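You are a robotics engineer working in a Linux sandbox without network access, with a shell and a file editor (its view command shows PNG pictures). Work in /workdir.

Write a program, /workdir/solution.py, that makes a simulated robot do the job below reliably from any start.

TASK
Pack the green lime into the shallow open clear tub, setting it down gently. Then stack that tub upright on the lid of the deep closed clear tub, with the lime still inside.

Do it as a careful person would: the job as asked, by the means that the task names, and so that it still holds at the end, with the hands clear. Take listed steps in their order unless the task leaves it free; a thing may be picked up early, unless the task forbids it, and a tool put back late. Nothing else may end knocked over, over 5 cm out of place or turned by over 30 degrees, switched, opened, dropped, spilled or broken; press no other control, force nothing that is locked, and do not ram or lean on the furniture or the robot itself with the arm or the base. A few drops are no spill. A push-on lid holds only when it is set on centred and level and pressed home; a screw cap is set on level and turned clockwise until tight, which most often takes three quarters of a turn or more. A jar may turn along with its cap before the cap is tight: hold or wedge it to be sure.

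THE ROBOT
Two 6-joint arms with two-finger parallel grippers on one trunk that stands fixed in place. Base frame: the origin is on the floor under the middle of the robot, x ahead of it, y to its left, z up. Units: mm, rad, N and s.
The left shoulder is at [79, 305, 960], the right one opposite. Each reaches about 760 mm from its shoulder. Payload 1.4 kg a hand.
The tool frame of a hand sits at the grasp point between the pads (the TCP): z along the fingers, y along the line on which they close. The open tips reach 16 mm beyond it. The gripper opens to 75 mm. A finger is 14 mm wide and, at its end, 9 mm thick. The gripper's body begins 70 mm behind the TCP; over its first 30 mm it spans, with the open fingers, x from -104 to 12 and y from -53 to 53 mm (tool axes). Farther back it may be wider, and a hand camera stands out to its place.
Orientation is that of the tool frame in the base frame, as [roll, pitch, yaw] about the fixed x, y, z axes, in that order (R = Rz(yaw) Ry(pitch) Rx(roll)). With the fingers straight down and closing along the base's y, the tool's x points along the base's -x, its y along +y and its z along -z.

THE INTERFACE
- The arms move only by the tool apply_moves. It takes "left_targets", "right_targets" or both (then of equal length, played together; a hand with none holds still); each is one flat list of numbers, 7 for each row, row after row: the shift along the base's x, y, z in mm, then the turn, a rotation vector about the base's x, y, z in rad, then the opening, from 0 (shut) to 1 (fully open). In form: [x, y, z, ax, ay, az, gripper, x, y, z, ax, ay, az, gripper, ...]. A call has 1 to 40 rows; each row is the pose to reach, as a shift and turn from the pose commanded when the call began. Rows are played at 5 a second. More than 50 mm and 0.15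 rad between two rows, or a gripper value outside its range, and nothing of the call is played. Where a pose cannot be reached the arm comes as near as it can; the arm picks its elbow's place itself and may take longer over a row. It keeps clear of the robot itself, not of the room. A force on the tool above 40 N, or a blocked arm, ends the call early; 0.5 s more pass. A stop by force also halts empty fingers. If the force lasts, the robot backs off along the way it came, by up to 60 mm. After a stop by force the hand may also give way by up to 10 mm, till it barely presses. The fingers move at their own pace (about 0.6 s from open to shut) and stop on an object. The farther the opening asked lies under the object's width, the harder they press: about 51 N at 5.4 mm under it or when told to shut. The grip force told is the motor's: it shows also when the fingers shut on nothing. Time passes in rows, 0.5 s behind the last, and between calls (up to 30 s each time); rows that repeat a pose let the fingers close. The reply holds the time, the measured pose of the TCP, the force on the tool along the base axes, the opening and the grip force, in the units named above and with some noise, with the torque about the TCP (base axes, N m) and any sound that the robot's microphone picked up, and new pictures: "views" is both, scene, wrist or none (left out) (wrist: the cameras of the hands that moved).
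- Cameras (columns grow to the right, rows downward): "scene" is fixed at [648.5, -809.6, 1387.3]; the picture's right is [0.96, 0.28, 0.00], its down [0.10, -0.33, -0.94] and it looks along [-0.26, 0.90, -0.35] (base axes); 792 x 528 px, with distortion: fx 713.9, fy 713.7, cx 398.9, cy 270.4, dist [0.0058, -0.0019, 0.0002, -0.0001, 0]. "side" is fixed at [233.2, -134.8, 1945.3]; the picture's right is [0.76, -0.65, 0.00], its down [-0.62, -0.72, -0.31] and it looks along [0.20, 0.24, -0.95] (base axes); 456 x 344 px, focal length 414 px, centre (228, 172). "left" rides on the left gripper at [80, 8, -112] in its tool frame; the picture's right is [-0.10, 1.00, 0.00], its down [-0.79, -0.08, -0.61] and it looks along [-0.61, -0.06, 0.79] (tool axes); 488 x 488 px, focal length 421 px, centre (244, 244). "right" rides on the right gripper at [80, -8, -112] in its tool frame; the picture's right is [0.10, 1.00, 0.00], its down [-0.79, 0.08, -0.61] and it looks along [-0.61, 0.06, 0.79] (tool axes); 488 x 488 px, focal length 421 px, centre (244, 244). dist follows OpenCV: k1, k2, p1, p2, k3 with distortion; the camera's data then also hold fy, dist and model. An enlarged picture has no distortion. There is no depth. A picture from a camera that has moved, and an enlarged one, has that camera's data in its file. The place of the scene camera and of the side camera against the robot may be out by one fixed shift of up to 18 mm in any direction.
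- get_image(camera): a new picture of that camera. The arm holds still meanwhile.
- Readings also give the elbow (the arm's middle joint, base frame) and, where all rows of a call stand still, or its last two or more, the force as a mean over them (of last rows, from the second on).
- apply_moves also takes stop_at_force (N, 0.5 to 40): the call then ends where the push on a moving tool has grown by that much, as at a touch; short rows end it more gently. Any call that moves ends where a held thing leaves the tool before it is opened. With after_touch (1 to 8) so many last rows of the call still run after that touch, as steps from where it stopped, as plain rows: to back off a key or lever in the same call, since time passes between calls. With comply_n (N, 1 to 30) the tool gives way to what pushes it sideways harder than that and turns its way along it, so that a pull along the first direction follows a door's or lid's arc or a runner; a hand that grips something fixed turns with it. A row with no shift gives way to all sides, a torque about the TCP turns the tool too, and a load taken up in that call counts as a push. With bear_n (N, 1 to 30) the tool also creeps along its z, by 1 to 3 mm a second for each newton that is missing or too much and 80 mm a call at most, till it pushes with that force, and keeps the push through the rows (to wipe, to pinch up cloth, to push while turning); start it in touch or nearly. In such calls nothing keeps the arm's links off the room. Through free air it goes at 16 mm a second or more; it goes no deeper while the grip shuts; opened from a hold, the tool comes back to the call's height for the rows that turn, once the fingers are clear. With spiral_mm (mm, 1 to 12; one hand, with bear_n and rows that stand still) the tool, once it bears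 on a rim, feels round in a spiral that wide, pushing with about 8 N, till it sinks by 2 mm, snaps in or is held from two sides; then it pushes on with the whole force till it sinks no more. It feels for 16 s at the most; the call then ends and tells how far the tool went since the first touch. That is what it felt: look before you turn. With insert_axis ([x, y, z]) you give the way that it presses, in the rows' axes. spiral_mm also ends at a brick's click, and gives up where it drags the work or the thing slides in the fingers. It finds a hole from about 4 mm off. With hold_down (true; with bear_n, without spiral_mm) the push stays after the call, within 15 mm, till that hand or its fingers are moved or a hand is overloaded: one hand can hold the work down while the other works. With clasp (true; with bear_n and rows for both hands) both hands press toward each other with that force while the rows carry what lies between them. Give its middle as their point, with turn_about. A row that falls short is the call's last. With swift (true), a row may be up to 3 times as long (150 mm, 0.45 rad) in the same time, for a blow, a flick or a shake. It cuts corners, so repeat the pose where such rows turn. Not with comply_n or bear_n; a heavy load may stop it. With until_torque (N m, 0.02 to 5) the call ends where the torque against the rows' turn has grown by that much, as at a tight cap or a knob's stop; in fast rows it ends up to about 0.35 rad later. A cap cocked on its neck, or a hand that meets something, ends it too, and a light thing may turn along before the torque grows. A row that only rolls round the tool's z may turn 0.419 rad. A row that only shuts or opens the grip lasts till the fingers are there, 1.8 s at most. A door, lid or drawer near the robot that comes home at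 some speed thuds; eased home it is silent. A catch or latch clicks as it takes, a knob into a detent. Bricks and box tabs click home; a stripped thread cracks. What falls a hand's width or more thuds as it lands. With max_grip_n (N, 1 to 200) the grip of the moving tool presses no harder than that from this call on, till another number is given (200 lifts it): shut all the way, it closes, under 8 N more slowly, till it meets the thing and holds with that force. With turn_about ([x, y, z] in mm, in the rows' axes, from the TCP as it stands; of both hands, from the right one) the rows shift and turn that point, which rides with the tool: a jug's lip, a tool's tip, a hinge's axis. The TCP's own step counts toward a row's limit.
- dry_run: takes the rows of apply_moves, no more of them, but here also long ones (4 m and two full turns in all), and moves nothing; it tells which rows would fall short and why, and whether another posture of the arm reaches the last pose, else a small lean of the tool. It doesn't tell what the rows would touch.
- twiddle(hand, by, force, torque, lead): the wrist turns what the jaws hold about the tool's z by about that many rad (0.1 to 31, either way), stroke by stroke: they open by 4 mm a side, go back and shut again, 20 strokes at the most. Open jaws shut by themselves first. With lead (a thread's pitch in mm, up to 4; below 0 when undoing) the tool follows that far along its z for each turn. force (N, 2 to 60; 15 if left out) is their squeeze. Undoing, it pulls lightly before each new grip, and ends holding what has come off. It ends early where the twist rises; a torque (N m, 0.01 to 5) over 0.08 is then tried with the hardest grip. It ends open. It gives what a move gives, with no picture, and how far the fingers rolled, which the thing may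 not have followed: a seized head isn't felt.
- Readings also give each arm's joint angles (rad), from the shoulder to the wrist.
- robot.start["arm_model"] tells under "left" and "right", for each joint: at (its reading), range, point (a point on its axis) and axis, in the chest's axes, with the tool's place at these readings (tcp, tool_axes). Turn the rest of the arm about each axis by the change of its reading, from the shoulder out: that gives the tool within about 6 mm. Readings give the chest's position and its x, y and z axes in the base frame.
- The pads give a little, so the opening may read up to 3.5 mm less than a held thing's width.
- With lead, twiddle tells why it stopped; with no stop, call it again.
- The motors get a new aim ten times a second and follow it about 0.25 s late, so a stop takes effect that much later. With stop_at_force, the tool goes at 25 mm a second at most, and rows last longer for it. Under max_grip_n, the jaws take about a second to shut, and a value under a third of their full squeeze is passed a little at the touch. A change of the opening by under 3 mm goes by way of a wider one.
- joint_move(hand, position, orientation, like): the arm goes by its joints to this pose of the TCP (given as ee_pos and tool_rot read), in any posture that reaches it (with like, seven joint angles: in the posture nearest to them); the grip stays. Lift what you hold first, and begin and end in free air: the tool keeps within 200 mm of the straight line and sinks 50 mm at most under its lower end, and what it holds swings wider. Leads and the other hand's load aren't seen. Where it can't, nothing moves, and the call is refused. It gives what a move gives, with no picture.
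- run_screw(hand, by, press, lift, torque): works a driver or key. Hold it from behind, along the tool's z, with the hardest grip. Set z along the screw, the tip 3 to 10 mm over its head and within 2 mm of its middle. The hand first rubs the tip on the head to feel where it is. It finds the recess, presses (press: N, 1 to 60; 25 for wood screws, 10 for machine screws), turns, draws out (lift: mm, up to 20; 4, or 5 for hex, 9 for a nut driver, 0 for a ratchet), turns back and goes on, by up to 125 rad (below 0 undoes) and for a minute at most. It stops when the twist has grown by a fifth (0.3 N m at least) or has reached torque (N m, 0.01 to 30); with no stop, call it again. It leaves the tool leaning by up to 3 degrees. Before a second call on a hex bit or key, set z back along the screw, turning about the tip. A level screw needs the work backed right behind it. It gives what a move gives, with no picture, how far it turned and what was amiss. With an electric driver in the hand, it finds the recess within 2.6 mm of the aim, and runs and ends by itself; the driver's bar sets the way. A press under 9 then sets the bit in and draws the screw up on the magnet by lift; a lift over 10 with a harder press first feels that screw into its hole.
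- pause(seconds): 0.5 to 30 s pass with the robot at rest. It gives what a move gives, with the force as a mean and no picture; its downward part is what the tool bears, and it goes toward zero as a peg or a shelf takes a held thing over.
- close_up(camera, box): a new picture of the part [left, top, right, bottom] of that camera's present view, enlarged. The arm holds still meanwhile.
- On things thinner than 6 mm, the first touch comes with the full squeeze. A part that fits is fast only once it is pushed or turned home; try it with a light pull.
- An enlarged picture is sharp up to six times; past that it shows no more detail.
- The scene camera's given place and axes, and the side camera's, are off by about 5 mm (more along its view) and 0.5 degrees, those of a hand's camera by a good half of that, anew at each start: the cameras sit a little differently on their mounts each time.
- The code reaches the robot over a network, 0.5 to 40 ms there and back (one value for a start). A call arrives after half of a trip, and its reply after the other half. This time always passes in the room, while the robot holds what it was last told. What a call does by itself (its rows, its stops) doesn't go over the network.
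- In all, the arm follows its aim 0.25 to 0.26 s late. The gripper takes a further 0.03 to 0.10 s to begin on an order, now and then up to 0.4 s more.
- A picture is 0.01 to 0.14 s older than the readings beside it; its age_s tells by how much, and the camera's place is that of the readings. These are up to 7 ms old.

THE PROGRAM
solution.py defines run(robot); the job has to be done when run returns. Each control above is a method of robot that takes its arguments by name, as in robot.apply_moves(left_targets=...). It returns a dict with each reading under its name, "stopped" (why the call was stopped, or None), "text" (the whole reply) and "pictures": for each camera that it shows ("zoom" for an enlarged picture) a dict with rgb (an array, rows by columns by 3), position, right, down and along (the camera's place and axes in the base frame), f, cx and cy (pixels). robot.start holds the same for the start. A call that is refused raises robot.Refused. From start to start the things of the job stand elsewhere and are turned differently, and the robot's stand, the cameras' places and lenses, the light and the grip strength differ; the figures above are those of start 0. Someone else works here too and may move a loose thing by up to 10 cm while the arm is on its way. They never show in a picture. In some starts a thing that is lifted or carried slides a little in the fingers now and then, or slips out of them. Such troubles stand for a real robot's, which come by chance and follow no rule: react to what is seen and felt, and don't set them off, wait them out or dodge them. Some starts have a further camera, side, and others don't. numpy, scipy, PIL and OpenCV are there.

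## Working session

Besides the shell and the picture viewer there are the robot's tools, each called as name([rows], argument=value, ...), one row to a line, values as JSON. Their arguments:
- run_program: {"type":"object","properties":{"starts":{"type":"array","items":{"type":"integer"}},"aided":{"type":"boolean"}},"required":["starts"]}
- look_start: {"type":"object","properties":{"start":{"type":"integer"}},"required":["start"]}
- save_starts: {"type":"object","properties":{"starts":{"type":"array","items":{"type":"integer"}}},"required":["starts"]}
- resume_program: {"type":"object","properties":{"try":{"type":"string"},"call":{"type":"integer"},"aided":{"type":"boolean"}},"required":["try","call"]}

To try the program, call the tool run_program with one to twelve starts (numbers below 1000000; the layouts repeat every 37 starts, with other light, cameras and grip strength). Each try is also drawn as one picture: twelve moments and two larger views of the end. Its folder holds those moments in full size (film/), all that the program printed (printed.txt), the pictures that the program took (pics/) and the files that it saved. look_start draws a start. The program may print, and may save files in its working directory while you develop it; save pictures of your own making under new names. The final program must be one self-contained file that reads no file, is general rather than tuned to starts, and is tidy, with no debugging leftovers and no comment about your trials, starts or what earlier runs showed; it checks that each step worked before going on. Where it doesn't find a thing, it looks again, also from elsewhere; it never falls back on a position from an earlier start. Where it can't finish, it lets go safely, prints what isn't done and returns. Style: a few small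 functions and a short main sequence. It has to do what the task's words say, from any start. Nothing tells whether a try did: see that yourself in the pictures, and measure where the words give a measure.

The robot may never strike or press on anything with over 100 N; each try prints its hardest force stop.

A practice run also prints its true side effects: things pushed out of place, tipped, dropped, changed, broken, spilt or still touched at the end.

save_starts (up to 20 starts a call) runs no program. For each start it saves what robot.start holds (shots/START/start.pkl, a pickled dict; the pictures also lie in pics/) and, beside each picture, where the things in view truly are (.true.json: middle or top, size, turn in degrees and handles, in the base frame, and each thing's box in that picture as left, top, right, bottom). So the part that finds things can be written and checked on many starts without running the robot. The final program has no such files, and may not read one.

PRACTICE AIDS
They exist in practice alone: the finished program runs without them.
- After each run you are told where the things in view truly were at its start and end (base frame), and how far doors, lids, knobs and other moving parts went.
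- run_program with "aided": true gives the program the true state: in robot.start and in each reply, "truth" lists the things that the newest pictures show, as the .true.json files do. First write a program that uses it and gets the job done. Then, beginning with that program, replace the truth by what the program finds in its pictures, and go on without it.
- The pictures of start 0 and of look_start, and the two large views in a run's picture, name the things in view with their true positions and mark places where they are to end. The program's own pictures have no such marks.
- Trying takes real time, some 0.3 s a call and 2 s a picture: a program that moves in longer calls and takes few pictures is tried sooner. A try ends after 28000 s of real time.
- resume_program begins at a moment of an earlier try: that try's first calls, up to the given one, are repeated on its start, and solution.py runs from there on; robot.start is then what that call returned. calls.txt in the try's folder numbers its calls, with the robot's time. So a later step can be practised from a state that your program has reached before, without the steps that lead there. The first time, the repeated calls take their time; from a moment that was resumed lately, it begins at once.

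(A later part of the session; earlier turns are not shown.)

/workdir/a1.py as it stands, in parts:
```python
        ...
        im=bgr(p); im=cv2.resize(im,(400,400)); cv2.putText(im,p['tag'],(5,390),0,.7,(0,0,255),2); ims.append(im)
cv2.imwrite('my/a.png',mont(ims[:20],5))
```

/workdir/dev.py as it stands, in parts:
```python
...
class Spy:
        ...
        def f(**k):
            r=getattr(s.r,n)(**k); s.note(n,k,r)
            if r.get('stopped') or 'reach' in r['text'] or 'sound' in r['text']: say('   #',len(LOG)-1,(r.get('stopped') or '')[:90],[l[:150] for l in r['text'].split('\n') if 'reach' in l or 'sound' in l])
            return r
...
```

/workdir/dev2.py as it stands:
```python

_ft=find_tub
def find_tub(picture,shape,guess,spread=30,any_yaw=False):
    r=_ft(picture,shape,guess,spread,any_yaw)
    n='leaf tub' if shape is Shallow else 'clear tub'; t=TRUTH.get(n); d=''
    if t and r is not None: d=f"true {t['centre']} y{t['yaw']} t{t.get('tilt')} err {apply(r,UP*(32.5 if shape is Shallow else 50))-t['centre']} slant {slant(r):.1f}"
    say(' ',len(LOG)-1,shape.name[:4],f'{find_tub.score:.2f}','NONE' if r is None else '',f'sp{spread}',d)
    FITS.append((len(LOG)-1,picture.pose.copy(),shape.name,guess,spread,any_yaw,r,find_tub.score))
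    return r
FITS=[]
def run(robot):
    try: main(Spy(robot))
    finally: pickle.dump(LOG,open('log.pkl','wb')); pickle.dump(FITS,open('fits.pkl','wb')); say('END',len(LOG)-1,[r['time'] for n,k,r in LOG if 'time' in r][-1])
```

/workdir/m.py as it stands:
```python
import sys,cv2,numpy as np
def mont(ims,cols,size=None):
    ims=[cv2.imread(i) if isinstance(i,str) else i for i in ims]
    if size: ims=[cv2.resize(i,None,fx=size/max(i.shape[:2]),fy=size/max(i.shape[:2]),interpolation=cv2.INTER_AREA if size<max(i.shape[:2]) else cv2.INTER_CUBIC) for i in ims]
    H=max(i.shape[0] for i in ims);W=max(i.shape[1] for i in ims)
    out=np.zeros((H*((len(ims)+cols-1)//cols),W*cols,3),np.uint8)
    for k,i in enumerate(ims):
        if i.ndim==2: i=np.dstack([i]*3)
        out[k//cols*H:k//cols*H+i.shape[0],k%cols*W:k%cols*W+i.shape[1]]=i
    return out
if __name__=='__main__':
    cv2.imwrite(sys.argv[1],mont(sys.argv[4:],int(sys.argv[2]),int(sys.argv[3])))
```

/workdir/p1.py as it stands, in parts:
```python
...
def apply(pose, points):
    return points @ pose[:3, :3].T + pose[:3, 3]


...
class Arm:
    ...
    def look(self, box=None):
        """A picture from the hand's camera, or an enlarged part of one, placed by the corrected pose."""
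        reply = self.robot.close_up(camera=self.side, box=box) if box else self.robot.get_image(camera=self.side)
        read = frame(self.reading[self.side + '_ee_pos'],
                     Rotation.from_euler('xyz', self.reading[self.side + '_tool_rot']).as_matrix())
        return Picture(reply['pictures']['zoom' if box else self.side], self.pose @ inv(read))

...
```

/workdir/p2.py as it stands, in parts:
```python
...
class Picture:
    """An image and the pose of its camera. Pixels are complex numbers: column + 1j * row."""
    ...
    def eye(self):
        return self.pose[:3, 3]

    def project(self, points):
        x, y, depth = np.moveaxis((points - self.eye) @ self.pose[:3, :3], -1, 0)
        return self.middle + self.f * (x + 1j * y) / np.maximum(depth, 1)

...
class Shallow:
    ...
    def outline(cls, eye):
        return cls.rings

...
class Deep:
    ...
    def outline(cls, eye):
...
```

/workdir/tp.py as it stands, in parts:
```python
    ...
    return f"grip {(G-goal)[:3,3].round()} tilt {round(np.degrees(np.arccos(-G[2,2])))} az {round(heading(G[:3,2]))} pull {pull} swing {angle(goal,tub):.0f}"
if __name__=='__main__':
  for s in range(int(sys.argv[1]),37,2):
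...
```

```bash
cd /workdir; cat > ov.py <<'E'
# overlay fits: python ov.py run:call ...
import pickle,cv2,numpy as np,sys
from m import mont
from tp import *
def load(run):
    if run not in load.c: load.c[run]=pickle.load(open(f'runs/{run}/log.pkl','rb')),pickle.load(open(f'runs/{run}/fits.pkl','rb'))
    return load.c[run]
load.c={}
def pic(run,c,pose=None):
    log,F=load(run); d=list(log[c][2]['pictures'].values())[0]; p=Picture(d,np.eye(4))
    if pose is not None: p.pose=pose
    return p
def over(p,items,text=''):
    im=np.ascontiguousarray(p.rgb[:,:,::-1]).astype(np.uint8)
    for sh,r in items:
        if r is not None:
            for u in p.project(apply(r,sh.outline(apply(inv(r),p.eye))[0])): cv2.circle(im,(int(u.real),int(u.imag)),1,(0,0,255),-1)
    cv2.putText(im,text,(5,475),0,.6,(0,255,255),2); return im
if __name__=='__main__':
  ims=[]
  for a in sys.argv[1:]:
    run,cs=a.split(':')
    for c in map(int,cs.split(',')):
        fs=[f for f in load(run)[1] if f[0]==c]; p=pic(run,c,fs[0][1] if fs else None)
        ims.append(over(p,[(Deep if f[2][0]=='d' else Shallow,f[6]) for f in fs],f"{run[4:]} {c} "+' '.join(f'{f[2][0]}{f[7]:.2f}' for f in fs)))
  cv2.imwrite('my/a.png',mont(ims,4))
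E
head -8 runs/021_start9/out.txt; head -3 runs/021_start5/out.txt; grep -A8 "stack" runs/021_start22/out.txt; grep -B2 "stack" runs/021_start22/out.txt
```

```text
  4 deep 0.47  sp130 true [590.0, 230.0, 950.0] y-90.0 t0 err [-19.    4.3   0.2] slant 10.3
  7 deep 0.24 NONE sp30 
  9 deep 0.29  sp130 true [590.0, 230.0, 950.0] y-90.0 t0 err [ -43.5 -167.5   46.7] slant 8.1
  11 deep 0.25 NONE sp30 
  13 deep 0.32  sp130 true [590.0, 230.0, 950.0] y-90.0 t0 err [-102.7  194.1   30.5] slant 31.5
  15 deep 0.22 NONE sp30 
  18 deep 0.36  sp130 true [590.0, 230.0, 950.0] y-90.0 t0 err [ -20.6 -197.6  -36.6] slant 20.0
  20 deep 0.35  sp30 true [590.0, 230.0, 950.0] y-90.0 t0 err [ -53.4 -209.6   -8.5] slant 4.7
  4 deep 0.44  sp130 true [540.0, 230.0, 950.0] y-90.0 t0 err [-15.4  12.7   4.7] slant 13.5
  7 shal 0.56  sp130 true [482.0, -53.0, 932.0] y24.0 t0 err [-0.4 -0.2  2.6] slant 0.7
  9 shal 0.75  sp30 true [482.0, -53.0, 932.0] y24.0 t0 err [-1.2 -1.5  0.6] slant 0.6
   stack [  2.5   1.7 111.8] 1.1950637942096078 None
  102 deep 0.54  sp130 true [540.0, 330.0, 950.0] y-90.0 t0 err [111.6   2.4  52.5] slant 18.1
  104 deep 0.51  sp30 true [540.0, 330.0, 950.0] y-90.0 t0 err [122.2  -2.5  31.1] slant 30.3
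  106 shal 0.70  sp130 true [536.0, 330.0, 1047.0] y179.0 t2 err [-2.3 -0.7 -5.3] slant 0.3
round [637.  328.3 937.9] [ 533.6  329.4 1009.2] 0.3209423003012463 [-6.7 21.7 27. ]
  110 deep 0.22 NONE sp40 
TROUBLE 110 the deep tub is not where it was expected
  114 deep 0.53  sp130 true [540.0, 330.0, 950.0] y-90.0 t0 err [123.1   1.   35.8] slant 28.5
  116 shal 0.70  sp130 true [536.0, 330.0, 1047.0] y179.0 t2 err [-2.2 -1.  -5. ] slant 0.2
  97 deep 0.50  sp40 true [540.0, 330.0, 950.0] y-90.0 t0 err [-5.8  1.9 -3.6] slant 0.8
  98 shal 0.67  sp50 true [536.0, 330.0, 1047.0] y179.0 t2 err [-5.8  7.3 -2.8] slant 1.2
   stack [  2.5   1.7 111.8] 1.1950637942096078 None
```

```bash
cd /workdir; wc -l p1.py p2.py p3.py p4.py dev.py dev2.py; cat p1.py
```

```text
  200 p1.py
  215 p2.py
  124 p3.py
  318 p4.py
   24 dev.py
   13 dev2.py
  894 total
"""Put the lime into the shallow tub, then stack that tub on the lid of the deep one."""
from contextlib import suppress
from itertools import product

import cv2
import numpy as np
from numpy.linalg import inv
from scipy.spatial.transform import Rotation

UP = np.array([0.0, 0.0, 1.0])
COUNTER = 900.0

JOINTS = [0, 1, 3, 4, 5, 6]
JOINT_LAG = np.array([4, 11.5, 7.5, 6, 6.5, 5]) / 1000    # rad that friction holds each joint back
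EASY_POSTURE = np.array([0, 0.5, 1.4, 0.5, 1.57, 0])


class Trouble(Exception):
    """A step did not work."""


# ---------------------------------------------------------------- geometry

def turn(axis, degrees):
    return Rotation.from_euler(axis, degrees, degrees=True).as_matrix()


def from_rotvec(vector):
    return Rotation.from_rotvec(vector).as_matrix()


def to_rotvec(matrix):
    return Rotation.from_matrix(matrix).as_rotvec()


def frame(position, rotation=np.eye(3)):
    pose = np.eye(4)
    pose[:3, :3], pose[:3, 3] = rotation, position
    return pose


def shifted(pose, shift):
    return frame(pose[:3, 3] + shift, pose[:3, :3])


def apply(pose, points):
    return points @ pose[:3, :3].T + pose[:3, 3]


def backed(pose, distance):
    """The tool drawn back along its fingers."""
    return shifted(pose, -distance * pose[:3, 2])


def apart(first, second):
    return np.linalg.norm((first - second)[:3, 3])


def angle(first, second):
    return np.degrees(np.linalg.norm(to_rotvec(first[:3, :3] @ second[:3, :3].T)))


def unit(vector):
    return vector / np.linalg.norm(vector)


def heading(vector):
    return np.degrees(np.arctan2(vector[1], vector[0]))


def slant(pose):
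    return np.degrees(np.arccos(min(1.0, pose[2, 2])))


def pointing(azimuth, tilt):
    """Tool axes with the fingers swung from straight down toward the azimuth."""
    return turn('z', azimuth) @ turn('y', -tilt) @ np.diag([-1.0, 1.0, -1.0])


def between(first, last, step):
    """Poses along the straight way, at most step mm (or the like in angle) apart."""
    shift, spin = last[:3, 3] - first[:3, 3], to_rotvec(last[:3, :3] @ first[:3, :3].T)
    count = int(max(np.linalg.norm(shift), 330 * np.linalg.norm(spin)) / step) + 1
    return [frame(first[:3, 3] + part * shift, from_rotvec(part * spin) @ first[:3, :3])
            for part in np.arange(1, count + 1) / count]


# ---------------------------------------------------------------- arms

class Arm:
    """One arm: its kinematics, its camera, and moves that allow for the friction in its joints."""

    def __init__(self, robot, side):
        model, chest = robot.start['arm_model'][side], np.array(robot.start['chest position'])
        self.robot, self.side, self.reading = robot, side, robot.start
        self.zero, self.limits = np.array(model['at'])[JOINTS], np.array(model['range'])[JOINTS]
        self.points = np.array(model['point'])[JOINTS] + chest
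        self.axes = np.array([unit(axis) for axis in np.array(model['axis'])[JOINTS]])
        self.tool = frame(model['tcp'] + chest, from_rotvec(to_rotvec(np.transpose(model['tool_axes']))))
        self.lead, self.opening = np.zeros(6), 1.0

    @property
    def joints(self):
        return np.array(self.reading[self.side + '_joint angles'])[JOINTS]

    @property
    def pose(self):
        return self.forward(self.joints)[0]

    @property
    def gap(self):
        return self.reading[self.side + '_finger_gap']

    def forward(self, joints):
        """The tool's pose, and a point and the direction of each joint's axis."""
        chain, points, axes = np.eye(4), [], []
        spins = from_rotvec(self.axes * (joints - self.zero)[:, None])
        for spin, point, axis in zip(spins, self.points, self.axes):
            points.append(apply(chain, point))
            axes.append(chain[:3, :3] @ axis)
            chain = chain @ frame(point - spin @ point, spin)
        return chain @ self.tool, np.array(points), np.array(axes)

    def solve(self, pose, joints=EASY_POSTURE):
        """Joint angles for the pose, and how far (rad) they keep from their limits."""
        for _ in range(25):
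            now, points, axes = self.forward(joints)
            error = np.r_[pose[:3, 3] - now[:3, 3], 200 * to_rotvec(pose[:3, :3] @ now[:3, :3].T)]
            if np.linalg.norm(error) < 0.1:
                room = min((joints - self.limits[:, 0]).min(), (self.limits[:, 1] - joints).min())
                return joints, min(room, (joints[2] - 0.25) / 2)
            jacobian = np.vstack([np.cross(axes, now[:3, 3] - points).T, 200 * axes.T])
            step = np.linalg.solve(jacobian.T @ jacobian + 30 * np.eye(6), jacobian.T @ error)
            joints = joints + step * min(1.0, 0.5 / np.abs(step).max())
        return joints, -1.0

    def play(self, way):
        """Run through joint angles, each aimed past by the lag."""
        way = [*way, way[-1], way[-1]]
        for at in range(0, len(way), 40):
            joints, rows = self.joints, []
            origin = self.forward(joints + self.lead)[0]
            for aim in way[at:at + 40]:
                self.lead, joints = np.clip(self.lead + 10 * (aim - joints), -JOINT_LAG, JOINT_LAG), aim
                pose = self.forward(aim + self.lead)[0]
                rows += [*(pose - origin)[:3, 3], *to_rotvec(pose[:3, :3] @ origin[:3, :3].T), self.opening]
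            self.reading = self.robot.apply_moves(**{self.side + '_targets': [float(v) for v in rows]})
            if self.reading['stopped']:
                self.lead = np.zeros(6)
                raise Trouble(self.reading['stopped'])

    def reaching(self, pose, give=60):
        """The pose, with the fingers swung outward by as many degrees as it takes to reach it, up to give."""
        outward = unit(np.cross(pose[:3, 3] - self.points[0], UP))
        for swing in range(0, give + 1, 2):
            easier = frame(pose[:3, 3], from_rotvec(np.radians(swing) * outward) @ pose[:3, :3])
            if self.solve(easier)[1] > (0.04 if swing else 0.01):
                return easier
        raise Trouble(f'the {self.side} hand cannot reach that far')

    def move(self, *poses, step=28, give=60):
        """Go through the poses, step mm a row; the way is straight as far as the joints allow."""
        way, poses = [self.joints], [self.reaching(pose, give) for pose in poses]
        for first, last in zip((self.pose, *poses), poses):
            stations = [self.solve(pose, way[-1]) for pose in between(first, last, 60)[:-1]]
            for aim in [joints for joints, room in stations if room > 0.03] + [self.solve(last)[0]]:
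                count = len(between(self.forward(way[-1])[0], self.forward(aim)[0], step))
                way += list(np.linspace(way[-1], aim, count + 1)[1:])
        self.play(way[1:])
        if apart(self.pose, poses[-1]) > 40:
            raise Trouble(f'the {self.side} hand did not get there')

    def facing(self, position, tilt=30):
        """A pose at the position with the fingers pointing down and away from the shoulder."""
        return self.reaching(frame(position, pointing(heading(position - self.points[0]), tilt)))

    def grip(self, gap, rows=5, **options):
        """Shut the fingers (gap 0), or open them steadily to the gap."""
        self.opening = min(gap / 75, 1.0)
        steps = np.linspace(min(self.gap / 75, self.opening), self.opening, rows + 1)[1:]
        targets = [float(v) for step in steps for v in (0, 0, 0, 0, 0, 0, step)]
        self.reading = self.robot.apply_moves(**{self.side + '_targets': targets}, **options)

    def look(self, box=None):
        """A picture from the hand's camera, or an enlarged part of one, placed by the corrected pose."""
        reply = self.robot.close_up(camera=self.side, box=box) if box else self.robot.get_image(camera=self.side)
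        read = frame(self.reading[self.side + '_ee_pos'],
                     Rotation.from_euler('xyz', self.reading[self.side + '_tool_rot']).as_matrix())
        return Picture(reply['pictures']['zoom' if box else self.side], self.pose @ inv(read))

    def level(self, picture, tub):
        """Correct the hand's pose, and the picture's, so that the tub in it stands flat on the counter."""
        pose = self.pose
        fix = frame(pose[:3, 3], from_rotvec(np.cross(tub[:3, 2], UP))) @ frame(-pose[:3, 3])
        rise = (COUNTER - (fix @ tub)[2, 3]) * UP
        self.tool, self.points = shifted(self.tool @ inv(pose) @ fix @ pose, rise), self.points + rise
        picture.pose = shifted(fix @ picture.pose, rise)
        return shifted(fix @ tub, rise)
```

```bash
cd /workdir; cat p2.py
```

```text
# ---------------------------------------------------------------- seeing

TUB_HALF = np.array([88.0, 81.0])      # both tubs, over the rim
LIME_WIDTH = 46.4
DIRECTIONS = np.arange(24) * np.pi / 12


class Picture:
    """An image and the pose of its camera. Pixels are complex numbers: column + 1j * row."""

    def __init__(self, data, fix):
        self.rgb, self.f, self.middle = data['rgb'].astype(np.float32), data['f'], data['cx'] + 1j * data['cy']
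        self.pose = fix @ frame(data['position'], np.transpose([data['right'], data['down'], data['along']]))

    @property
    def eye(self):
        return self.pose[:3, 3]

    def project(self, points):
        x, y, depth = np.moveaxis((points - self.eye) @ self.pose[:3, :3], -1, 0)
        return self.middle + self.f * (x + 1j * y) / np.maximum(depth, 1)

    def rays(self, pixels):
        slope = (pixels - self.middle) / self.f
        return np.c_[slope.real, slope.imag, np.ones(len(slope))] @ self.pose[:3, :3].T

    def box(self, point, size):
        """The square part of the picture that shows size mm round the point."""
        pixel, half = self.project(point), int(self.f * size / 2 / np.linalg.norm(point - self.eye))
        left, top = (int(np.clip(v - half, 0, len(self.rgb) - 2 * half)) for v in (pixel.real, pixel.imag))
        return [left, top, left + 2 * half, top + 2 * half]

    def on_plane(self, point, base, height):
        """Where the line of sight to the point lies so high over the pose base."""
        first, last = apply(inv(base), np.array([self.eye, point]))[:, 2]
        return self.eye + (point - self.eye) * (height - first) / (last - first)


def ring(inset, radius, height):
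    """Points and tangents of a rounded rectangle that lies so far inside a tub's rim."""
    points, tangents = [], []
    along, arc = np.linspace(-0.9, 0.9, 10), np.exp(1j * np.radians([11, 34, 56, 79]))
    for side in range(4):
        a, b = np.roll(TUB_HALF, side) - inset - radius
        points += list(np.r_[a + radius + 1j * b * along, a + 1j * b + radius * arc] * 1j ** side)
        tangents += list(np.r_[0 * along + 1j, 1j * arc] * 1j ** side)
    return np.array([[(p.real, p.imag, height) for p in points], [(t.real, t.imag, 0) for t in tangents]])


class Shallow:
    """The open tub shows as four bright lines."""
    name, samples, least_score = 'shallow tub', 224, 0.25
    rings = np.hstack([ring(0.7, 28.5, 64.2), ring(10.6, 26, 64.6), ring(10.9, 25.5, 49.4), ring(18.7, 23.6, 2.5)])

    @classmethod
    def outline(cls, eye):
        return cls.rings

    @staticmethod
    def edges(rgb, scale):
        sigma = max(0.8, 0.85 * scale)
        grey = cv2.GaussianBlur(np.log(rgb.mean(2) + 15), (0, 0), sigma)
        xx, xy, yy = (cv2.Sobel(grey, -1, *order) * sigma ** 2 / 4 for order in ((2, 0), (1, 1), (0, 2)))
        across = [-(np.sin(a) ** 2 * xx - np.sin(2 * a) * xy + np.cos(a) ** 2 * yy) for a in DIRECTIONS]
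        ridge = np.maximum([c - 2 * np.abs(xx + yy + c) for c in across], 0, dtype=np.float32)
        return ridge / (ridge + 0.03)


class Deep:
    """The closed tub is milky: its silhouette is bluer than what lies behind it."""
    name, samples, least_score = 'deep tub', 128, 0.28
    lid, neck, foot = ring(0, 37, 100), ring(14.4, 23, 89), ring(20.6, 23, 7)

    @classmethod
    def outline(cls, eye):
        def facing(loop):
            return np.cross(eye - loop[0], loop[1])[:, 2] > 0

        def bearing(loop):
            return np.angle(((loop[0] - eye) @ [1, 1j, 0]) / (-eye @ [1, 1j, 0]))

        body, lid = bearing(cls.neck), bearing(cls.lid)
        parts = [cls.lid[:, ~facing(cls.lid) | (lid < body.min()) | (lid > body.max())], cls.foot[:, facing(cls.foot)]]
        for corner, sense in ((body.argmin(), 1), (body.argmax(), -1)):
            wall = cls.neck[0, corner] - cls.foot[0, corner]
            parts.append([cls.foot[0, corner] + np.outer(np.linspace(0.1, 0.7, 8), wall), [sense * unit(wall)] * 8])
        return np.hstack(parts)

    @staticmethod
    def edges(rgb, scale):
        sigma = max(1.2, 1.3 * scale)
        tint = cv2.GaussianBlur(np.log((rgb[..., 2] + 15) / (rgb[..., 0] + 15)), (0, 0), sigma)
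        x, y = (cv2.Sobel(tint, -1, *order) * sigma / 8 for order in ((1, 0), (0, 1)))
        step = np.maximum([np.sin(a) * x - np.cos(a) * y - 1.5 * np.abs(np.cos(a) * x + np.sin(a) * y)
                           for a in DIRECTIONS], 0, dtype=np.float32)
        return step / (step + 0.02)


def sample(maps, pixels, directions):
    """The edge strength at the pixels for lines that run in these directions; none outside the picture."""
    layer = np.rint(np.angle(directions) * 12 / np.pi).astype(int) % 24
    row, column = (np.clip(np.rint(v).astype(int), 0, n - 1) for v, n in zip((pixels.imag, pixels.real), maps.shape[1:]))
    return maps[layer, row, column]


def fit_outlines(picture, shape, maps, poses, scale):
    """Pull the outline onto the nearest edges from each of the poses; return (score, pose), the best first."""
    outlines = [shape.outline(apply(inv(pose), picture.eye)) for pose in poses]
    outlines = np.array([line[:, np.linspace(0, line.shape[1] - 1, shape.samples).astype(int)] for line in outlines])
    poses, offsets = np.array(poses), np.linspace(-2.5, 2.5, 21)
    axes = picture.pose[:3, :3].T
    for reach in (4, 4, 3, 3, 2, 2, 1.5, 1.5, 1, 1):
        levers, tangents = np.einsum('nij,nkpj->knpi', poses[:, :3, :3], outlines)
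        points = levers + poses[:, None, :3, 3]
        pixels = picture.project(points)
        along = picture.project(points + tangents) - pixels
        normal = 1j * along / np.maximum(np.abs(along), 1e-9)
        strength = sample(maps, pixels[..., None] + normal[..., None] * offsets * reach * scale, along[..., None])
        pull = strength ** 2 * np.exp(-offsets ** 2 / 2)
        weight = pull.max(-1, keepdims=True)
        peak = pull * (pull > 0.7 * weight) + 1e-9
        miss = reach * (peak @ offsets) / peak.sum(-1)
        outward = ((pixels - picture.middle) * normal.conj()).real / picture.f
        depth = np.maximum((points - picture.eye) @ axes[2], 1)
        slope = np.stack([normal.real, normal.imag, -outward], -1) @ axes * (picture.f / scale / depth)[..., None]
        jacobian = np.concatenate([slope, np.cross(levers, slope) / 100], -1)
        weighted = (weight * jacobian).swapaxes(1, 2)
        step = np.linalg.solve(weighted @ jacobian + 0.004 * np.eye(6), weighted @ miss[..., None])[..., 0]
        poses[:, :3, 3] += step[:, :3]
        poses[:, :3, :3] = from_rotvec(step[:, 3:] / 100) @ poses[:, :3, :3]
    return sorted(zip(strength[..., 10].mean(1), poses), key=lambda fit: -fit[0])


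def likely_poses(picture, shape, maps, guess, spread, yaws, scale):
    """The places on a grid round the guess where the outline lies near most edges."""
    kernel = np.ones((2 * int(2 * scale) + 1,) * 2)
    wide = np.array([cv2.GaussianBlur(cv2.dilate(layer, kernel), (0, 0), 2 * scale) for layer in maps])
    wide[:, [0, -1]] = wide[:, :, [0, -1]] = 0
    grid = np.arange(-spread, spread + 1, 8 if spread > 60 else 5)
    shifts = np.stack(np.meshgrid(grid, grid, np.linspace(-28, 28, 5 if spread > 60 else 11)), -1).reshape(-1, 3)
    found = []
    for yaw in yaws:
        pose = guess @ frame(np.zeros(3), turn('z', yaw))
        outline = shape.outline(apply(inv(pose), picture.eye))
        points, tangents = outline[:, ::outline.shape[1] // 55 or 1]
        pixels = picture.project(apply(pose, points) + shifts[:, None])
        scores = sample(wide, pixels, picture.project(apply(pose, points + tangents) + shifts[:, None]) - pixels).mean(1)
        for _ in range(10):
            best = scores.argmax()
            found.append((scores[best], shifted(pose, shifts[best])))
            scores[np.abs(pixels[:, ::8] - pixels[best, ::8]).max(1) < 6 * scale] = 0
    return [pose for _, pose in sorted(found, key=lambda place: -place[0])[:30]]


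def find_tub(picture, shape, guess, spread=30, any_yaw=False):
    """The pose of a tub (origin: the middle of its bottom) within spread mm of the guess, or None."""
    scale = picture.f / np.linalg.norm(guess[:3, 3] + 50 * UP - picture.eye)
    maps = shape.edges(picture.rgb, scale)
    maps[:, [0, -1]] = maps[:, :, [0, -1]] = 0
    poses = likely_poses(picture, shape, maps, guess, spread, range(0, 90, 9) if any_yaw else (-5, 0, 5), scale)
    quarters = [frame(np.zeros(3), turn('z', yaw)) for yaw in ((0, 90) if any_yaw else (0,))]
    fits, random = [], np.random.default_rng(0)
    for _ in range(4):
        fits = fit_outlines(picture, shape, maps, [pose @ q for pose in poses for q in quarters], scale) + fits[:1]
        fits = [fit for fit in sorted(fits, key=lambda fit: -fit[0]) if fit[1][2, 2] > 0.8] or [(0, guess)]
        poses = [shifted(pose, random.normal(0, 10) * picture.pose[:3, 2])
                 @ frame(random.normal(0, 3, 3), from_rotvec(random.normal(0, 0.05, 3)))
                 for _, pose in fits[:1] * 12 + fits[1:7] * 3]
    find_tub.score = fits[0][0]
    return fits[0][1] if fits[0][0] > shape.least_score else None


def fit_oval(points):
    """The ellipse that most of the points lie on: their share, its middle, and its short and long diameter."""
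    def near(oval):
        middle, diameters, angle = oval
        local = (points - middle) @ turn('z', angle)[:2, :2] / np.maximum(diameters, 1e-6)
        return np.abs(2 * np.linalg.norm(local, axis=1) - 1) < 0.04

    random = np.random.default_rng(0)
    on = max((near(cv2.fitEllipseDirect(random.choice(points, 6, replace=False))) for _ in range(80)), key=np.sum)
    oval = cv2.fitEllipseDirect(points[on] if on.sum() > 6 else points)
    return near(oval).mean(), np.array(oval[0]), *sorted(oval[1])


def find_limes(picture):
    """The middles of green, oval things, at the distance where they would be as thick as a lime."""
    rgb = cv2.GaussianBlur(picture.rgb, (0, 0), 1)
    lit = np.log(rgb[rgb.mean(2) > 60] + 15)
    red, green, blue = np.moveaxis(np.log(rgb + 15) - 0.7 * np.median(lit - lit[:, 1:2], axis=0), -1, 0)
    greenness, limes = np.sqrt(np.maximum(rgb[..., 1] - rgb[..., 2], 0) + 10), []
    for least in (0.8, 0.5, 0.3):
        mask = (green - blue > least) & (green - red > 0) & (red - blue > 0.4 * least) & (rgb[..., 1] > 25)
        mask = cv2.morphologyEx(mask.astype(np.uint8), cv2.MORPH_CLOSE, np.ones((9, 9)))
        for contour in cv2.findContours(mask, cv2.RETR_EXTERNAL, cv2.CHAIN_APPROX_NONE)[0]:
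            if cv2.contourArea(contour) < 300:
                continue
            filled = cv2.fillPoly(np.zeros_like(mask), [contour], 1)
            _, radius, _, (x, y) = cv2.minMaxLoc(cv2.distanceTransform(filled, cv2.DIST_L2, 5))
            spokes = x + 1j * y + radius * np.outer(np.exp(2j * np.pi * np.arange(64) / 64), np.linspace(0.6, 1.7, 80))
            profile = cv2.remap(greenness, spokes.real.astype(np.float32), spokes.imag.astype(np.float32),
                                cv2.INTER_LINEAR, borderMode=cv2.BORDER_REPLICATE)
            rays = picture.rays(spokes[np.arange(64), (profile[:, :-4] - profile[:, 4:]).argmax(1) + 2])
            sight = unit(rays.mean(0))
            side = unit(np.cross(sight, picture.pose[:3, 1]))
            across = np.array([side, np.cross(sight, side)])
            share, middle, thin, thick = fit_oval((1000 * rays @ across.T / (rays @ sight)[:, None]).astype(np.float32))
            if share > 0.55 and thick < 1.4 * thin:
                distance = LIME_WIDTH / 2 / np.sin(np.arctan(thin / 2000))
                limes.append((share, picture.eye + distance * unit(sight + middle @ across / 1000)))
    limes = sorted(limes, key=lambda lime: -lime[0])
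    find_limes.info = [round(share, 2) for share, _ in limes]
    return [lime for _, lime in limes]
```

```bash
cd /workdir; cat p3.py; cat p4.py
```

```text
# ---------------------------------------------------------------- planning

TUB_HEIGHT, LID_HEIGHT = 65.0, 115.0   # the shallow tub; the deep one up to the handle of its lid
WALL_LEAN = 16                         # degrees: fingers leaning so across the wall hold the tub without sag
LIME_OVER_COUNTER, LIME_OVER_TUB = 23.0, 27.0
CAMERA = np.array([80, 0, -112])
# Balls (x, y, z, radius in tool axes) that stand for the gripper's body, its camera and the wrist.
HAND = np.array([(x, y, -82, 14) for x in (0, -92) for y in (-42, 0, 42)]
                + [(30, 0, -128, 10), (55, 0, -126, 10), (86, 0, -124, 24), (-44, 0, -150, 45), (-44, 0, -220, 45)])
FINGERS = np.array([(x, y, z, 12) for x, z in ((0, 4), (0, -35), (-35, -35)) for y in (-24, 24)])
OPEN_HAND = np.vstack([HAND, FINGERS * [1, 1.7, 1, 1]])
TUB_SHELL = np.array([(x * (78 - inset), y * (71 - inset), z, 10) for inset, z in ((0, 55), (16, 10))
                      for x, y in ((1, 0), (1, .6), (.9, .9), (.6, 1), (0, 1)) for x in (x, -x) for y in (y, -y)])


def clearance(pose, balls, tub, height):
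    """The least distance from balls that ride on the pose to the box round a tub."""
    local = apply(inv(tub) @ pose, balls[:, :3])
    outside = np.c_[np.abs(local[:, :2]) - TUB_HALF + 25, local[:, 2] - height]
    sideways = np.linalg.norm(np.maximum(outside[:, :2], 0), axis=1) - 25
    return (np.hypot(np.maximum(sideways, 0), np.maximum(outside[:, 2], 0)) - balls[:, 3]).min()


def viewpoint(arm, target, distance, azimuth=None, off_axis=23):
    """A pose, high over the counter, from which the hand's camera sees the target clear of the fingers."""
    if azimuth is None:
        azimuth = heading(target - arm.points[0])
    options = product(range(-40, 41, 10), range(40, 76, 5), range(-120, 121, 20), (0, 40, 90))
    for aside, tilt, roll, farther in sorted(options, key=lambda o: np.abs(np.subtract(o, [0, 50, 0, 0])) @ [1, 1.5, 0.12, 0.3]):
        sight = pointing(azimuth + aside, tilt)
        axes = sight @ turn('z', roll) @ turn('y', off_axis)
        pose = frame(target - (distance + farther) * sight[:, 2] - axes @ CAMERA, axes)
        if pose[2, 3] > COUNTER + 125 and pose[0, 3] > 250 and arm.solve(pose)[1] > 0.1:
            return pose
    raise Trouble(f'the {arm.side} hand cannot get a view')


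def lime_grip(arm, lime, tub):
    """The steepest pose on the lime that the arm can take with its open hand clear of the tub."""
    place = [*lime[:2], COUNTER + LIME_OVER_COUNTER]
    options = product(range(-40, 41, 20), range(30, 76, 4), range(-90, 91, 15))
    for aside, tilt, roll in sorted(options, key=lambda o: abs(o[0]) + o[1] + abs(o[2]) / 2):
        pose = frame(place, pointing(heading(lime - arm.points[0]) + aside, tilt) @ turn('z', roll))
        if all(clearance(p, OPEN_HAND, tub, TUB_HEIGHT) > 6 and arm.solve(p)[1] > 0.12
               and (apply(p, OPEN_HAND[:, :3])[:, 2] - OPEN_HAND[:, 3]).min() > COUNTER + 3
               for p in (pose, backed(pose, 35), backed(pose, 70))):
            return pose
    raise Trouble(f'the {arm.side} hand cannot get at the lime')


def can_pack(arm, tub):
    """Whether the hand reaches the middle of the tub without touching its rim."""
    with suppress(Trouble):
        return not on_lid(tub) and clearance(arm.facing(apply(tub, 20 * UP)), HAND, tub, TUB_HEIGHT) > 0
    return False


def wall_grips(lime):
    """Tool poses, in the shallow tub's own axes, that pinch the middle of a wall away from the lime."""
    for wall, azimuth, tilt in product(range(4), (0, 180), range(-20, 60, 5)):
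        rim = frame(np.zeros(3), turn('z', 90 * wall)) @ frame([0, TUB_HALF[1 - wall % 2] - 6, TUB_HEIGHT - 1])
        grip = rim @ frame(np.zeros(3), turn('x', -WALL_LEAN) @ pointing(azimuth, tilt))
        grip = backed(grip, -24 / np.cos(np.radians(tilt)))
        if clearance(grip, HAND, np.eye(4), TUB_HEIGHT) > 3 and np.linalg.norm(grip[:3, 3] - lime) > 55:
            yield grip


def carry_route(tub, goal, pull):
    """Poses of the tub: just off the ground, high enough for the goal and pulled nearer, and over the goal."""
    over = max(goal[2, 3], tub[2, 3]) + 35
    flat = from_rotvec(np.cross(tub[:3, 2], UP)) @ tub[:3, :3]
    return [shifted(tub, 35 * UP), frame([*tub[:2, 3] + pull, over], flat), frame([*goal[:2, 3], over], goal[:3, :3])]


def plan_carry(arm, tub, lime, goals, deep):
    """The best (score, grip, goal, pull) for this arm to take the shallow tub to one of the goals, or None."""
    def margin(poses, joints=EASY_POSTURE):
        worst = 1.0
        for pose in poses:
            joints, room = arm.solve(pose, joints)
            free = min(clearance(pose, np.vstack([HAND, FINGERS]), deep, LID_HEIGHT),
                       (apply(pose, HAND[:, :3])[:, 2] - HAND[:, 3]).min() - COUNTER)
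            worst = min(worst, room / 0.25, (free - 5) / 25)
            if worst < 0.2:
                break
        return worst

    def handling(pose):
        return margin([pose, backed(pose, 70), backed(pose, 130), shifted(pose, 35 * UP)])

    def hides(place, grip):
        return (place @ grip - place)[1, 3] * np.sign(arm.points[0, 1]) < -35

    plans = []
    for grip in wall_grips(lime):
        pick = handling(tub @ grip)
        for goal in goals if pick >= 0.2 else []:
            place = 0 if on_lid(goal) and hides(goal, grip) else handling(goal @ grip)
            for pull in ((0, 0), (-30, 0), (-25, 25), (-60, 0), (-50, 50), (-90, 20)) if place >= 0.3 else []:
                route = carry_route(tub, goal, pull)
                way = between(route[0], route[1], 40) + between(route[1], route[2], 80)
                if min(clearance(pose, TUB_SHELL, deep, LID_HEIGHT) for pose in way) < 10:
                    continue
                room = min(pick, place, margin([pose @ grip for pose in way]))
                if room >= 0.2:
                    plans.append((room - angle(goal, tub) / 400 - np.hypot(*pull) / 300 - hides(tub, grip), grip, goal, pull))
                if room >= 0.6:
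                    break
    return max(plans, key=lambda plan: plan[0], default=None)


def on_lid(tub):
    return tub[2, 3] > COUNTER + LID_HEIGHT / 2


def lid_goals(deep):
    return [deep @ frame(LID_HEIGHT * UP, turn('z', yaw)) for yaw in range(0, 360, 90)]


def handy_goals(deep):
    """Places on the counter beside the deep tub, between the two arms."""
    return [frame(deep[:3, 3] + [-20, -280, 0], turn('z', yaw)) for yaw in range(0, 360, 90)]


# ---------------------------------------------------------------- finding the things

LIME_SHARE = 0.3                       # of the weight of the packed tub
FAR = 130                              # mm round a place within which a look finds a thing


def park(arm):
    """Take the hand up and back to its own side."""
    x, y, z = arm.pose[:3, 3]
    way = [arm.facing(np.array([min(x, 300) if z < COUNTER else x, y, COUNTER + 125]), 14)] if z < COUNTER + 110 else []
    home, arm.opening = frame([300, 1.1 * arm.points[0, 1], COUNTER + 220], pointing(0, 38)), 1.0
    if apart(arm.pose, home) > 25:
        arm.move(*way, home)


def by_distance(arms, point):
    return sorted(arms, key=lambda arm: abs(arm.points[0, 1] - point[1]))


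def places(first):
    """Places along the counter to look at, outward from the first."""
    return [frame([x, first + y, COUNTER]) for x in (540, 660) for y in (0, -170, 170, -340, 340) if abs(first + y) < 620]


def see_tub(arm, shape, guess, spread=FAR, distance=330, aim=40, **view):
    """Look for a tub near the guess; one that stands on the counter also levels the hand."""
    arm.move(viewpoint(arm, guess[:3, 3] + aim * UP, distance, **view))
    picture = arm.look()
    tub = find_tub(picture, shape, guess, spread, any_yaw=spread >= FAR)
    if tub is None:
        raise Trouble(f'the {shape.name} is not where it was expected')
    if not on_lid(tub) and slant(tub) < 12:
        tub = arm.level(picture, tub)
    return tub, picture


def see_lime(picture, guess, spread=FAR):
    """The lime on the counter near the guess, placed by both its size and the counter's height."""
    for lime in find_limes(picture):
        lying = picture.on_plane(lime, frame(COUNTER * UP), LIME_OVER_COUNTER)
        fits = np.linalg.norm(lime - lying) < 0.2 * np.linalg.norm(lime - picture.eye)
        if fits and np.linalg.norm(lying - guess) < 1.5 * spread:
            return (lime + lying) / 2
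    raise Trouble('the lime is not where it was expected')


def lime_in(picture, tub):
    """Where the lime lies in the tub's own axes, or None if it is not seen there."""
    for lime in find_limes(picture):
        lying = picture.on_plane(lime, tub, LIME_OVER_TUB)
        local = apply(inv(tub), lying)
        if np.linalg.norm(lime - lying) < 0.15 * np.linalg.norm(lime - picture.eye) and all(abs(local[:2]) < 58):
            return local
    return None


def search(arms, name, guesses, see):
    """Look at one place after the other, each with the nearer hand, till see(arm, guess) finds the thing."""
    for guess in guesses:
        arm, other = by_distance(arms, guess[:3, 3] - [0, 80, 0])
        try:
            park(other)
            return see(arm, guess)
        except Trouble:
            continue
    raise Trouble(f'the {name} was not found')


def survey_deep(arm, guess):
    deep = see_tub(arm, Deep, guess, distance=430, aim=70)[0]
    return see_tub(arm, Deep, deep, 30, 430, 70)[0] if apart(deep, guess) > 60 else deep


def survey_shallow(arm, guess):
    tub, picture = see_tub(arm, Shallow, guess, distance=380)
    if apart(tub, guess) > 70:
        tub, picture = see_tub(arm, Shallow, tub, 30)
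    return tub, lime_in(picture, tub)


def survey_lime(arm, guess):
    target = guess[:3, 3] + LIME_OVER_COUNTER * UP
    arm.move(viewpoint(arm, target, 400))
    return see_lime(arm.look(), target)


# ---------------------------------------------------------------- packing the lime

def pick_lime(arm, lime, tub):
    """Close in on the lime, looking again on the way, and lift it."""
    for _ in range(4):
        arm.move(viewpoint(arm, lime, 270))
        lime = see_lime(arm.look(), lime)
        grip = lime_grip(arm, lime, tub)
        arm.move(backed(grip, 70))
        lime = see_lime(arm.look(), lime)
        if np.linalg.norm(lime - grip[:3, 3]) < 25:
            break
    else:
        raise Trouble('the lime keeps moving')
    grip = frame(lime, grip[:3, :3])
    try:
        arm.move(backed(grip, 35), grip, step=12)
        arm.grip(0, 7, max_grip_n=12)
        if not 38 < arm.gap < 64:
            raise Trouble('the fingers missed the lime')
    except Trouble:
        let_go(arm, 75)
        raise
    return grip


def held_lime(arm, picture):
    """The lime's middle in the axes of the hand that holds it."""
    seen = [apply(inv(arm.pose), lime) for lime in find_limes(picture)]
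    return next((lime * [1, 0, 1] for lime in seen if np.linalg.norm(lime) < 25), np.zeros(3))


def put_lime(arm, pose):
    """Lower the lime slowly a little past the pose, where it should touch, and release it there."""
    arm.move(shifted(pose, 22 * UP), step=16)
    arm.move(shifted(pose, -7 * UP), step=4)
    say(f'   put lag {arm.pose[2,3]-pose[2,3]:.1f}')
    if arm.pose[2, 3] > pose[2, 3] + 14:
        raise Trouble('something is under the lime')
    let_go(arm, arm.gap + 12)


def hover_over(arm, tub):
    """Bring the lime over the tub; return the tub as seen from there, and the picture."""
    for _ in range(3):
        tub = see_tub(arm, Shallow, tub, distance=310, off_axis=18)[0]
        arm.move(shifted(backed(arm.facing(apply(tub, LIME_OVER_TUB * UP)), 25), 65 * UP))
        picture = arm.look()
        near = find_tub(picture, Shallow, tub, 15)
        if near is not None and apart(near, tub) < 25:
            return near, picture
    raise Trouble('the shallow tub keeps moving')


def pack_lime(arm, lime, tub):
    """Take the lime and set it down in the middle of the tub; if that fails, put it back."""
    grip = pick_lime(arm, lime, tub)
    above = shifted(grip, 115 * UP)
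    try:
        arm.move(above, step=20)
        tub, picture = hover_over(arm, tub)
        if arm.gap < 38:
            raise Trouble('the lime slipped out')
        put_lime(arm, arm.facing(apply(tub, LIME_OVER_TUB * UP)) @ frame(-held_lime(arm, picture)))
    except Trouble:
        if arm.opening == 0:
            put_back(arm, [frame([*arm.pose[:2, 3], above[2, 3]], arm.pose[:3, :3]), above, grip], 75)
        raise


def let_go(arm, gap):
    """Open slowly and draw the hand out backward."""
    arm.grip(gap, 8)
    arm.move(backed(arm.pose, 60), backed(arm.pose, 130), step=14)


def put_back(arm, way, gap, give=60):
    """Take what the hand still holds back along the way, slowly at its end, and let go."""
    for pose in [*way[:-1], shifted(way[-1], 20 * UP), shifted(way[-1], -6 * UP)]:
        with suppress(Trouble):
            if arm.gap > 5:
                arm.move(pose, step=4 if apart(pose, way[-1]) < 10 else 16, give=give)
    let_go(arm, gap)


# ---------------------------------------------------------------- moving the shallow tub

def watch_from(watcher):
    """How the second hand looks on: from its own side, well clear of the hand at work."""
    return dict(distance=440, azimuth=-70 * np.sign(watcher.points[0, 1]))


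def watch_tub(watcher, expected, spread=30):
    """The shallow tub near the expected pose in an enlarged picture, and that picture."""
    picture = watcher.look(watcher.view.box(expected[:3, 3] + 10 * UP, 340))
    tub = find_tub(picture, Shallow, expected, spread)
    if tub is None:
        raise Trouble('the shallow tub is not where it should be')
    return tub, picture


def take_tub(holder, watcher, tub, grip):
    """Pinch the tub's wall; return where the holder and where the watcher have the tub."""
    seen, watcher.view = see_tub(watcher, Shallow, tub, 40, **watch_from(watcher))
    tub = see_tub(holder, Shallow, tub, 40)[0]
    holder.opening = 0.6
    holder.move(backed(tub @ grip, 130), backed(tub @ grip, 70))
    try:
        if apart(watch_tub(watcher, seen)[0], seen) > 14:
            raise Trouble('the shallow tub has moved')
        holder.move(tub @ grip, step=12)
        holder.grip(0, max_grip_n=200)
        if not 8 < holder.gap < 18:
            raise Trouble('the fingers missed the wall of the tub')
    except Trouble:
        let_go(holder, 45)
        raise
    return tub, seen


def seat_tub(holder, watcher, tub, lime, deep):
    """Steer the weight of the held tub over the lid's narrow handle and lower it till it rests there."""
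    deep, watcher.view = see_tub(watcher, Deep, deep, aim=95, **watch_from(watcher))
    lowered = False
    for _ in range(10):
        tub, picture = watch_tub(watcher, tub, 40)
        deep = find_tub(picture, Deep, deep, 15)
        if deep is None:
            raise Trouble('the deep tub is not where it was')
        seen = lime_in(picture, tub)
        lime = lime if seen is None else seen
        goal = min(lid_goals(deep), key=lambda goal: angle(goal, tub)) @ frame(-LIME_SHARE * lime * [1, 1, 0])
        along, across, gap = (tub - goal)[:3, 3] @ deep[:3, :3]
        say(f'   seat along {along:.1f} across {across:.1f} gap {gap:.1f} ang {angle(goal,tub):.1f} lime {lime} seen {seen is not None}')
        aligned = abs(across) < 2 and abs(along) < 6 and slant(inv(goal) @ tub) < 3
        if aligned and lowered and gap < 5:
            return
        start, change = holder.pose, shifted(goal, (-7 if aligned else 9) * UP) @ inv(tub)
        way = [shifted(start, (10 - gap) * UP)] if gap < 4 and not aligned else []
        holder.move(*way, change @ start, step=4 if aligned else 10, give=4)
        tub, lowered = holder.pose @ inv(start) @ tub, aligned
    raise Trouble('the tub would not settle over the handle')


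def carry_tub(holder, watcher, tub, lime, deep, plan):
    """Take the shallow tub to the plan's goal while the other hand watches; if that fails, put it back."""
    _, grip, goal, pull = plan
    tub, seen = take_tub(holder, watcher, tub, grip)
    way_back = [tub @ grip]
    try:
        for station in carry_route(tub, goal, pull)[:2]:
            holder.move(station @ grip, step=12, give=8)
            way_back.insert(0, holder.pose)
            expected = holder.pose @ inv(grip)
            held = tub @ inv(seen) @ watch_tub(watcher, seen @ inv(tub) @ expected)[0]
            say(f'   held off {apart(held,expected):.1f} ang {angle(held,expected):.1f}')
            if apart(held, expected) > 22 or angle(held, expected) > 11:
                raise Trouble('the tub slid in the fingers')
            grip = inv(held) @ holder.pose
        holder.move(carry_route(tub, goal, pull)[2] @ grip, step=20, give=8)
        way_back.insert(0, shifted(holder.pose, 10 * UP))
        if on_lid(goal):
            seat_tub(holder, watcher, holder.pose @ inv(grip), lime, deep)
        else:
            holder.move(shifted(goal, -12 * UP) @ grip, step=5, give=8)
    except Trouble:
        put_back(holder, way_back, 42, give=12)
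        raise
    let_go(holder, 42)


def move_tub(arms, tub, lime, deep, to_lid):
    """Stack the tub if the arm on that side can; else bring it to where both arms reach it well. Return the goal."""
    holder, watcher = by_distance(arms, deep[:3, 3])
    plan = to_lid and plan_carry(holder, tub, lime, lid_goals(deep), deep)
    if not plan:
        plans = [plan_carry(arm, tub, lime, handy_goals(deep), deep) or (-9,) for arm in (holder, watcher)]
        if plans[1][0] > plans[0][0]:
            holder, watcher, plans = watcher, holder, plans[::-1]
        plan = plans[0]
    if len(plan) == 1:
        raise Trouble('no hand can take the shallow tub from where it is')
    say('   plan',holder.side,(plan[2]@plan[1]-plan[2])[:3,3],plan[2][:3,3],plan[3])
    park(holder)
    carry_tub(holder, watcher, tub, lime, deep, plan)
    return plan[2]


def is_stacked(arms, tub, deep):
    """Whether the shallow tub is seen level on the middle of the lid, with the lime in it."""
    if not on_lid(tub):
        return False
    holder, watcher = by_distance(arms, deep[:3, 3])
    park(holder)
    deep, watcher.view = see_tub(watcher, Deep, deep, 40, aim=95, **watch_from(watcher))
    tub, picture = watch_tub(watcher, tub, 50)
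    stack = inv(deep) @ tub
    say('   stack',stack[:3,3],slant(stack),lime_in(picture,tub))
    return slant(stack) < 6 and apart(stack, frame(LID_HEIGHT * UP)) < 25 and lime_in(picture, tub) is not None


# ---------------------------------------------------------------- the job

def main(robot):
    arms = [Arm(robot, 'left'), Arm(robot, 'right')]
    last_deep, last_tub = [], []
    for _ in range(7):
        try:
            for arm in arms:
                park(arm)
            deep = search(arms, 'deep tub', last_deep + places(280), survey_deep)
            tub, lime = search(arms, 'shallow tub', last_tub + places(0) + lid_goals(deep)[:1], survey_shallow)
            say('round',deep[:3,3],tub[:3,3],slant(tub),lime)
            last_deep, last_tub = [deep], [tub]
            if lime is None:
                lime = search(arms, 'lime', places(-280), survey_lime)
                arm = by_distance(arms, lime)[0]
                if can_pack(arm, tub):
                    pack_lime(arm, lime, tub)
                else:
                    last_tub.insert(0, move_tub(arms, tub, np.zeros(3), deep, False))
                continue
            if not is_stacked(arms, tub, deep):
                last_tub.insert(0, move_tub(arms, tub, lime, deep, True))
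                if not is_stacked(arms, last_tub[0], deep):
                    continue
            park(arms[0]); park(arms[1])
            print('The lime is in the shallow tub, and that stands on the lid.')
            return
        except (Trouble, robot.Refused) as trouble:
            say('TROUBLE',len(LOG)-1,trouble)
    print('Not done.')
```

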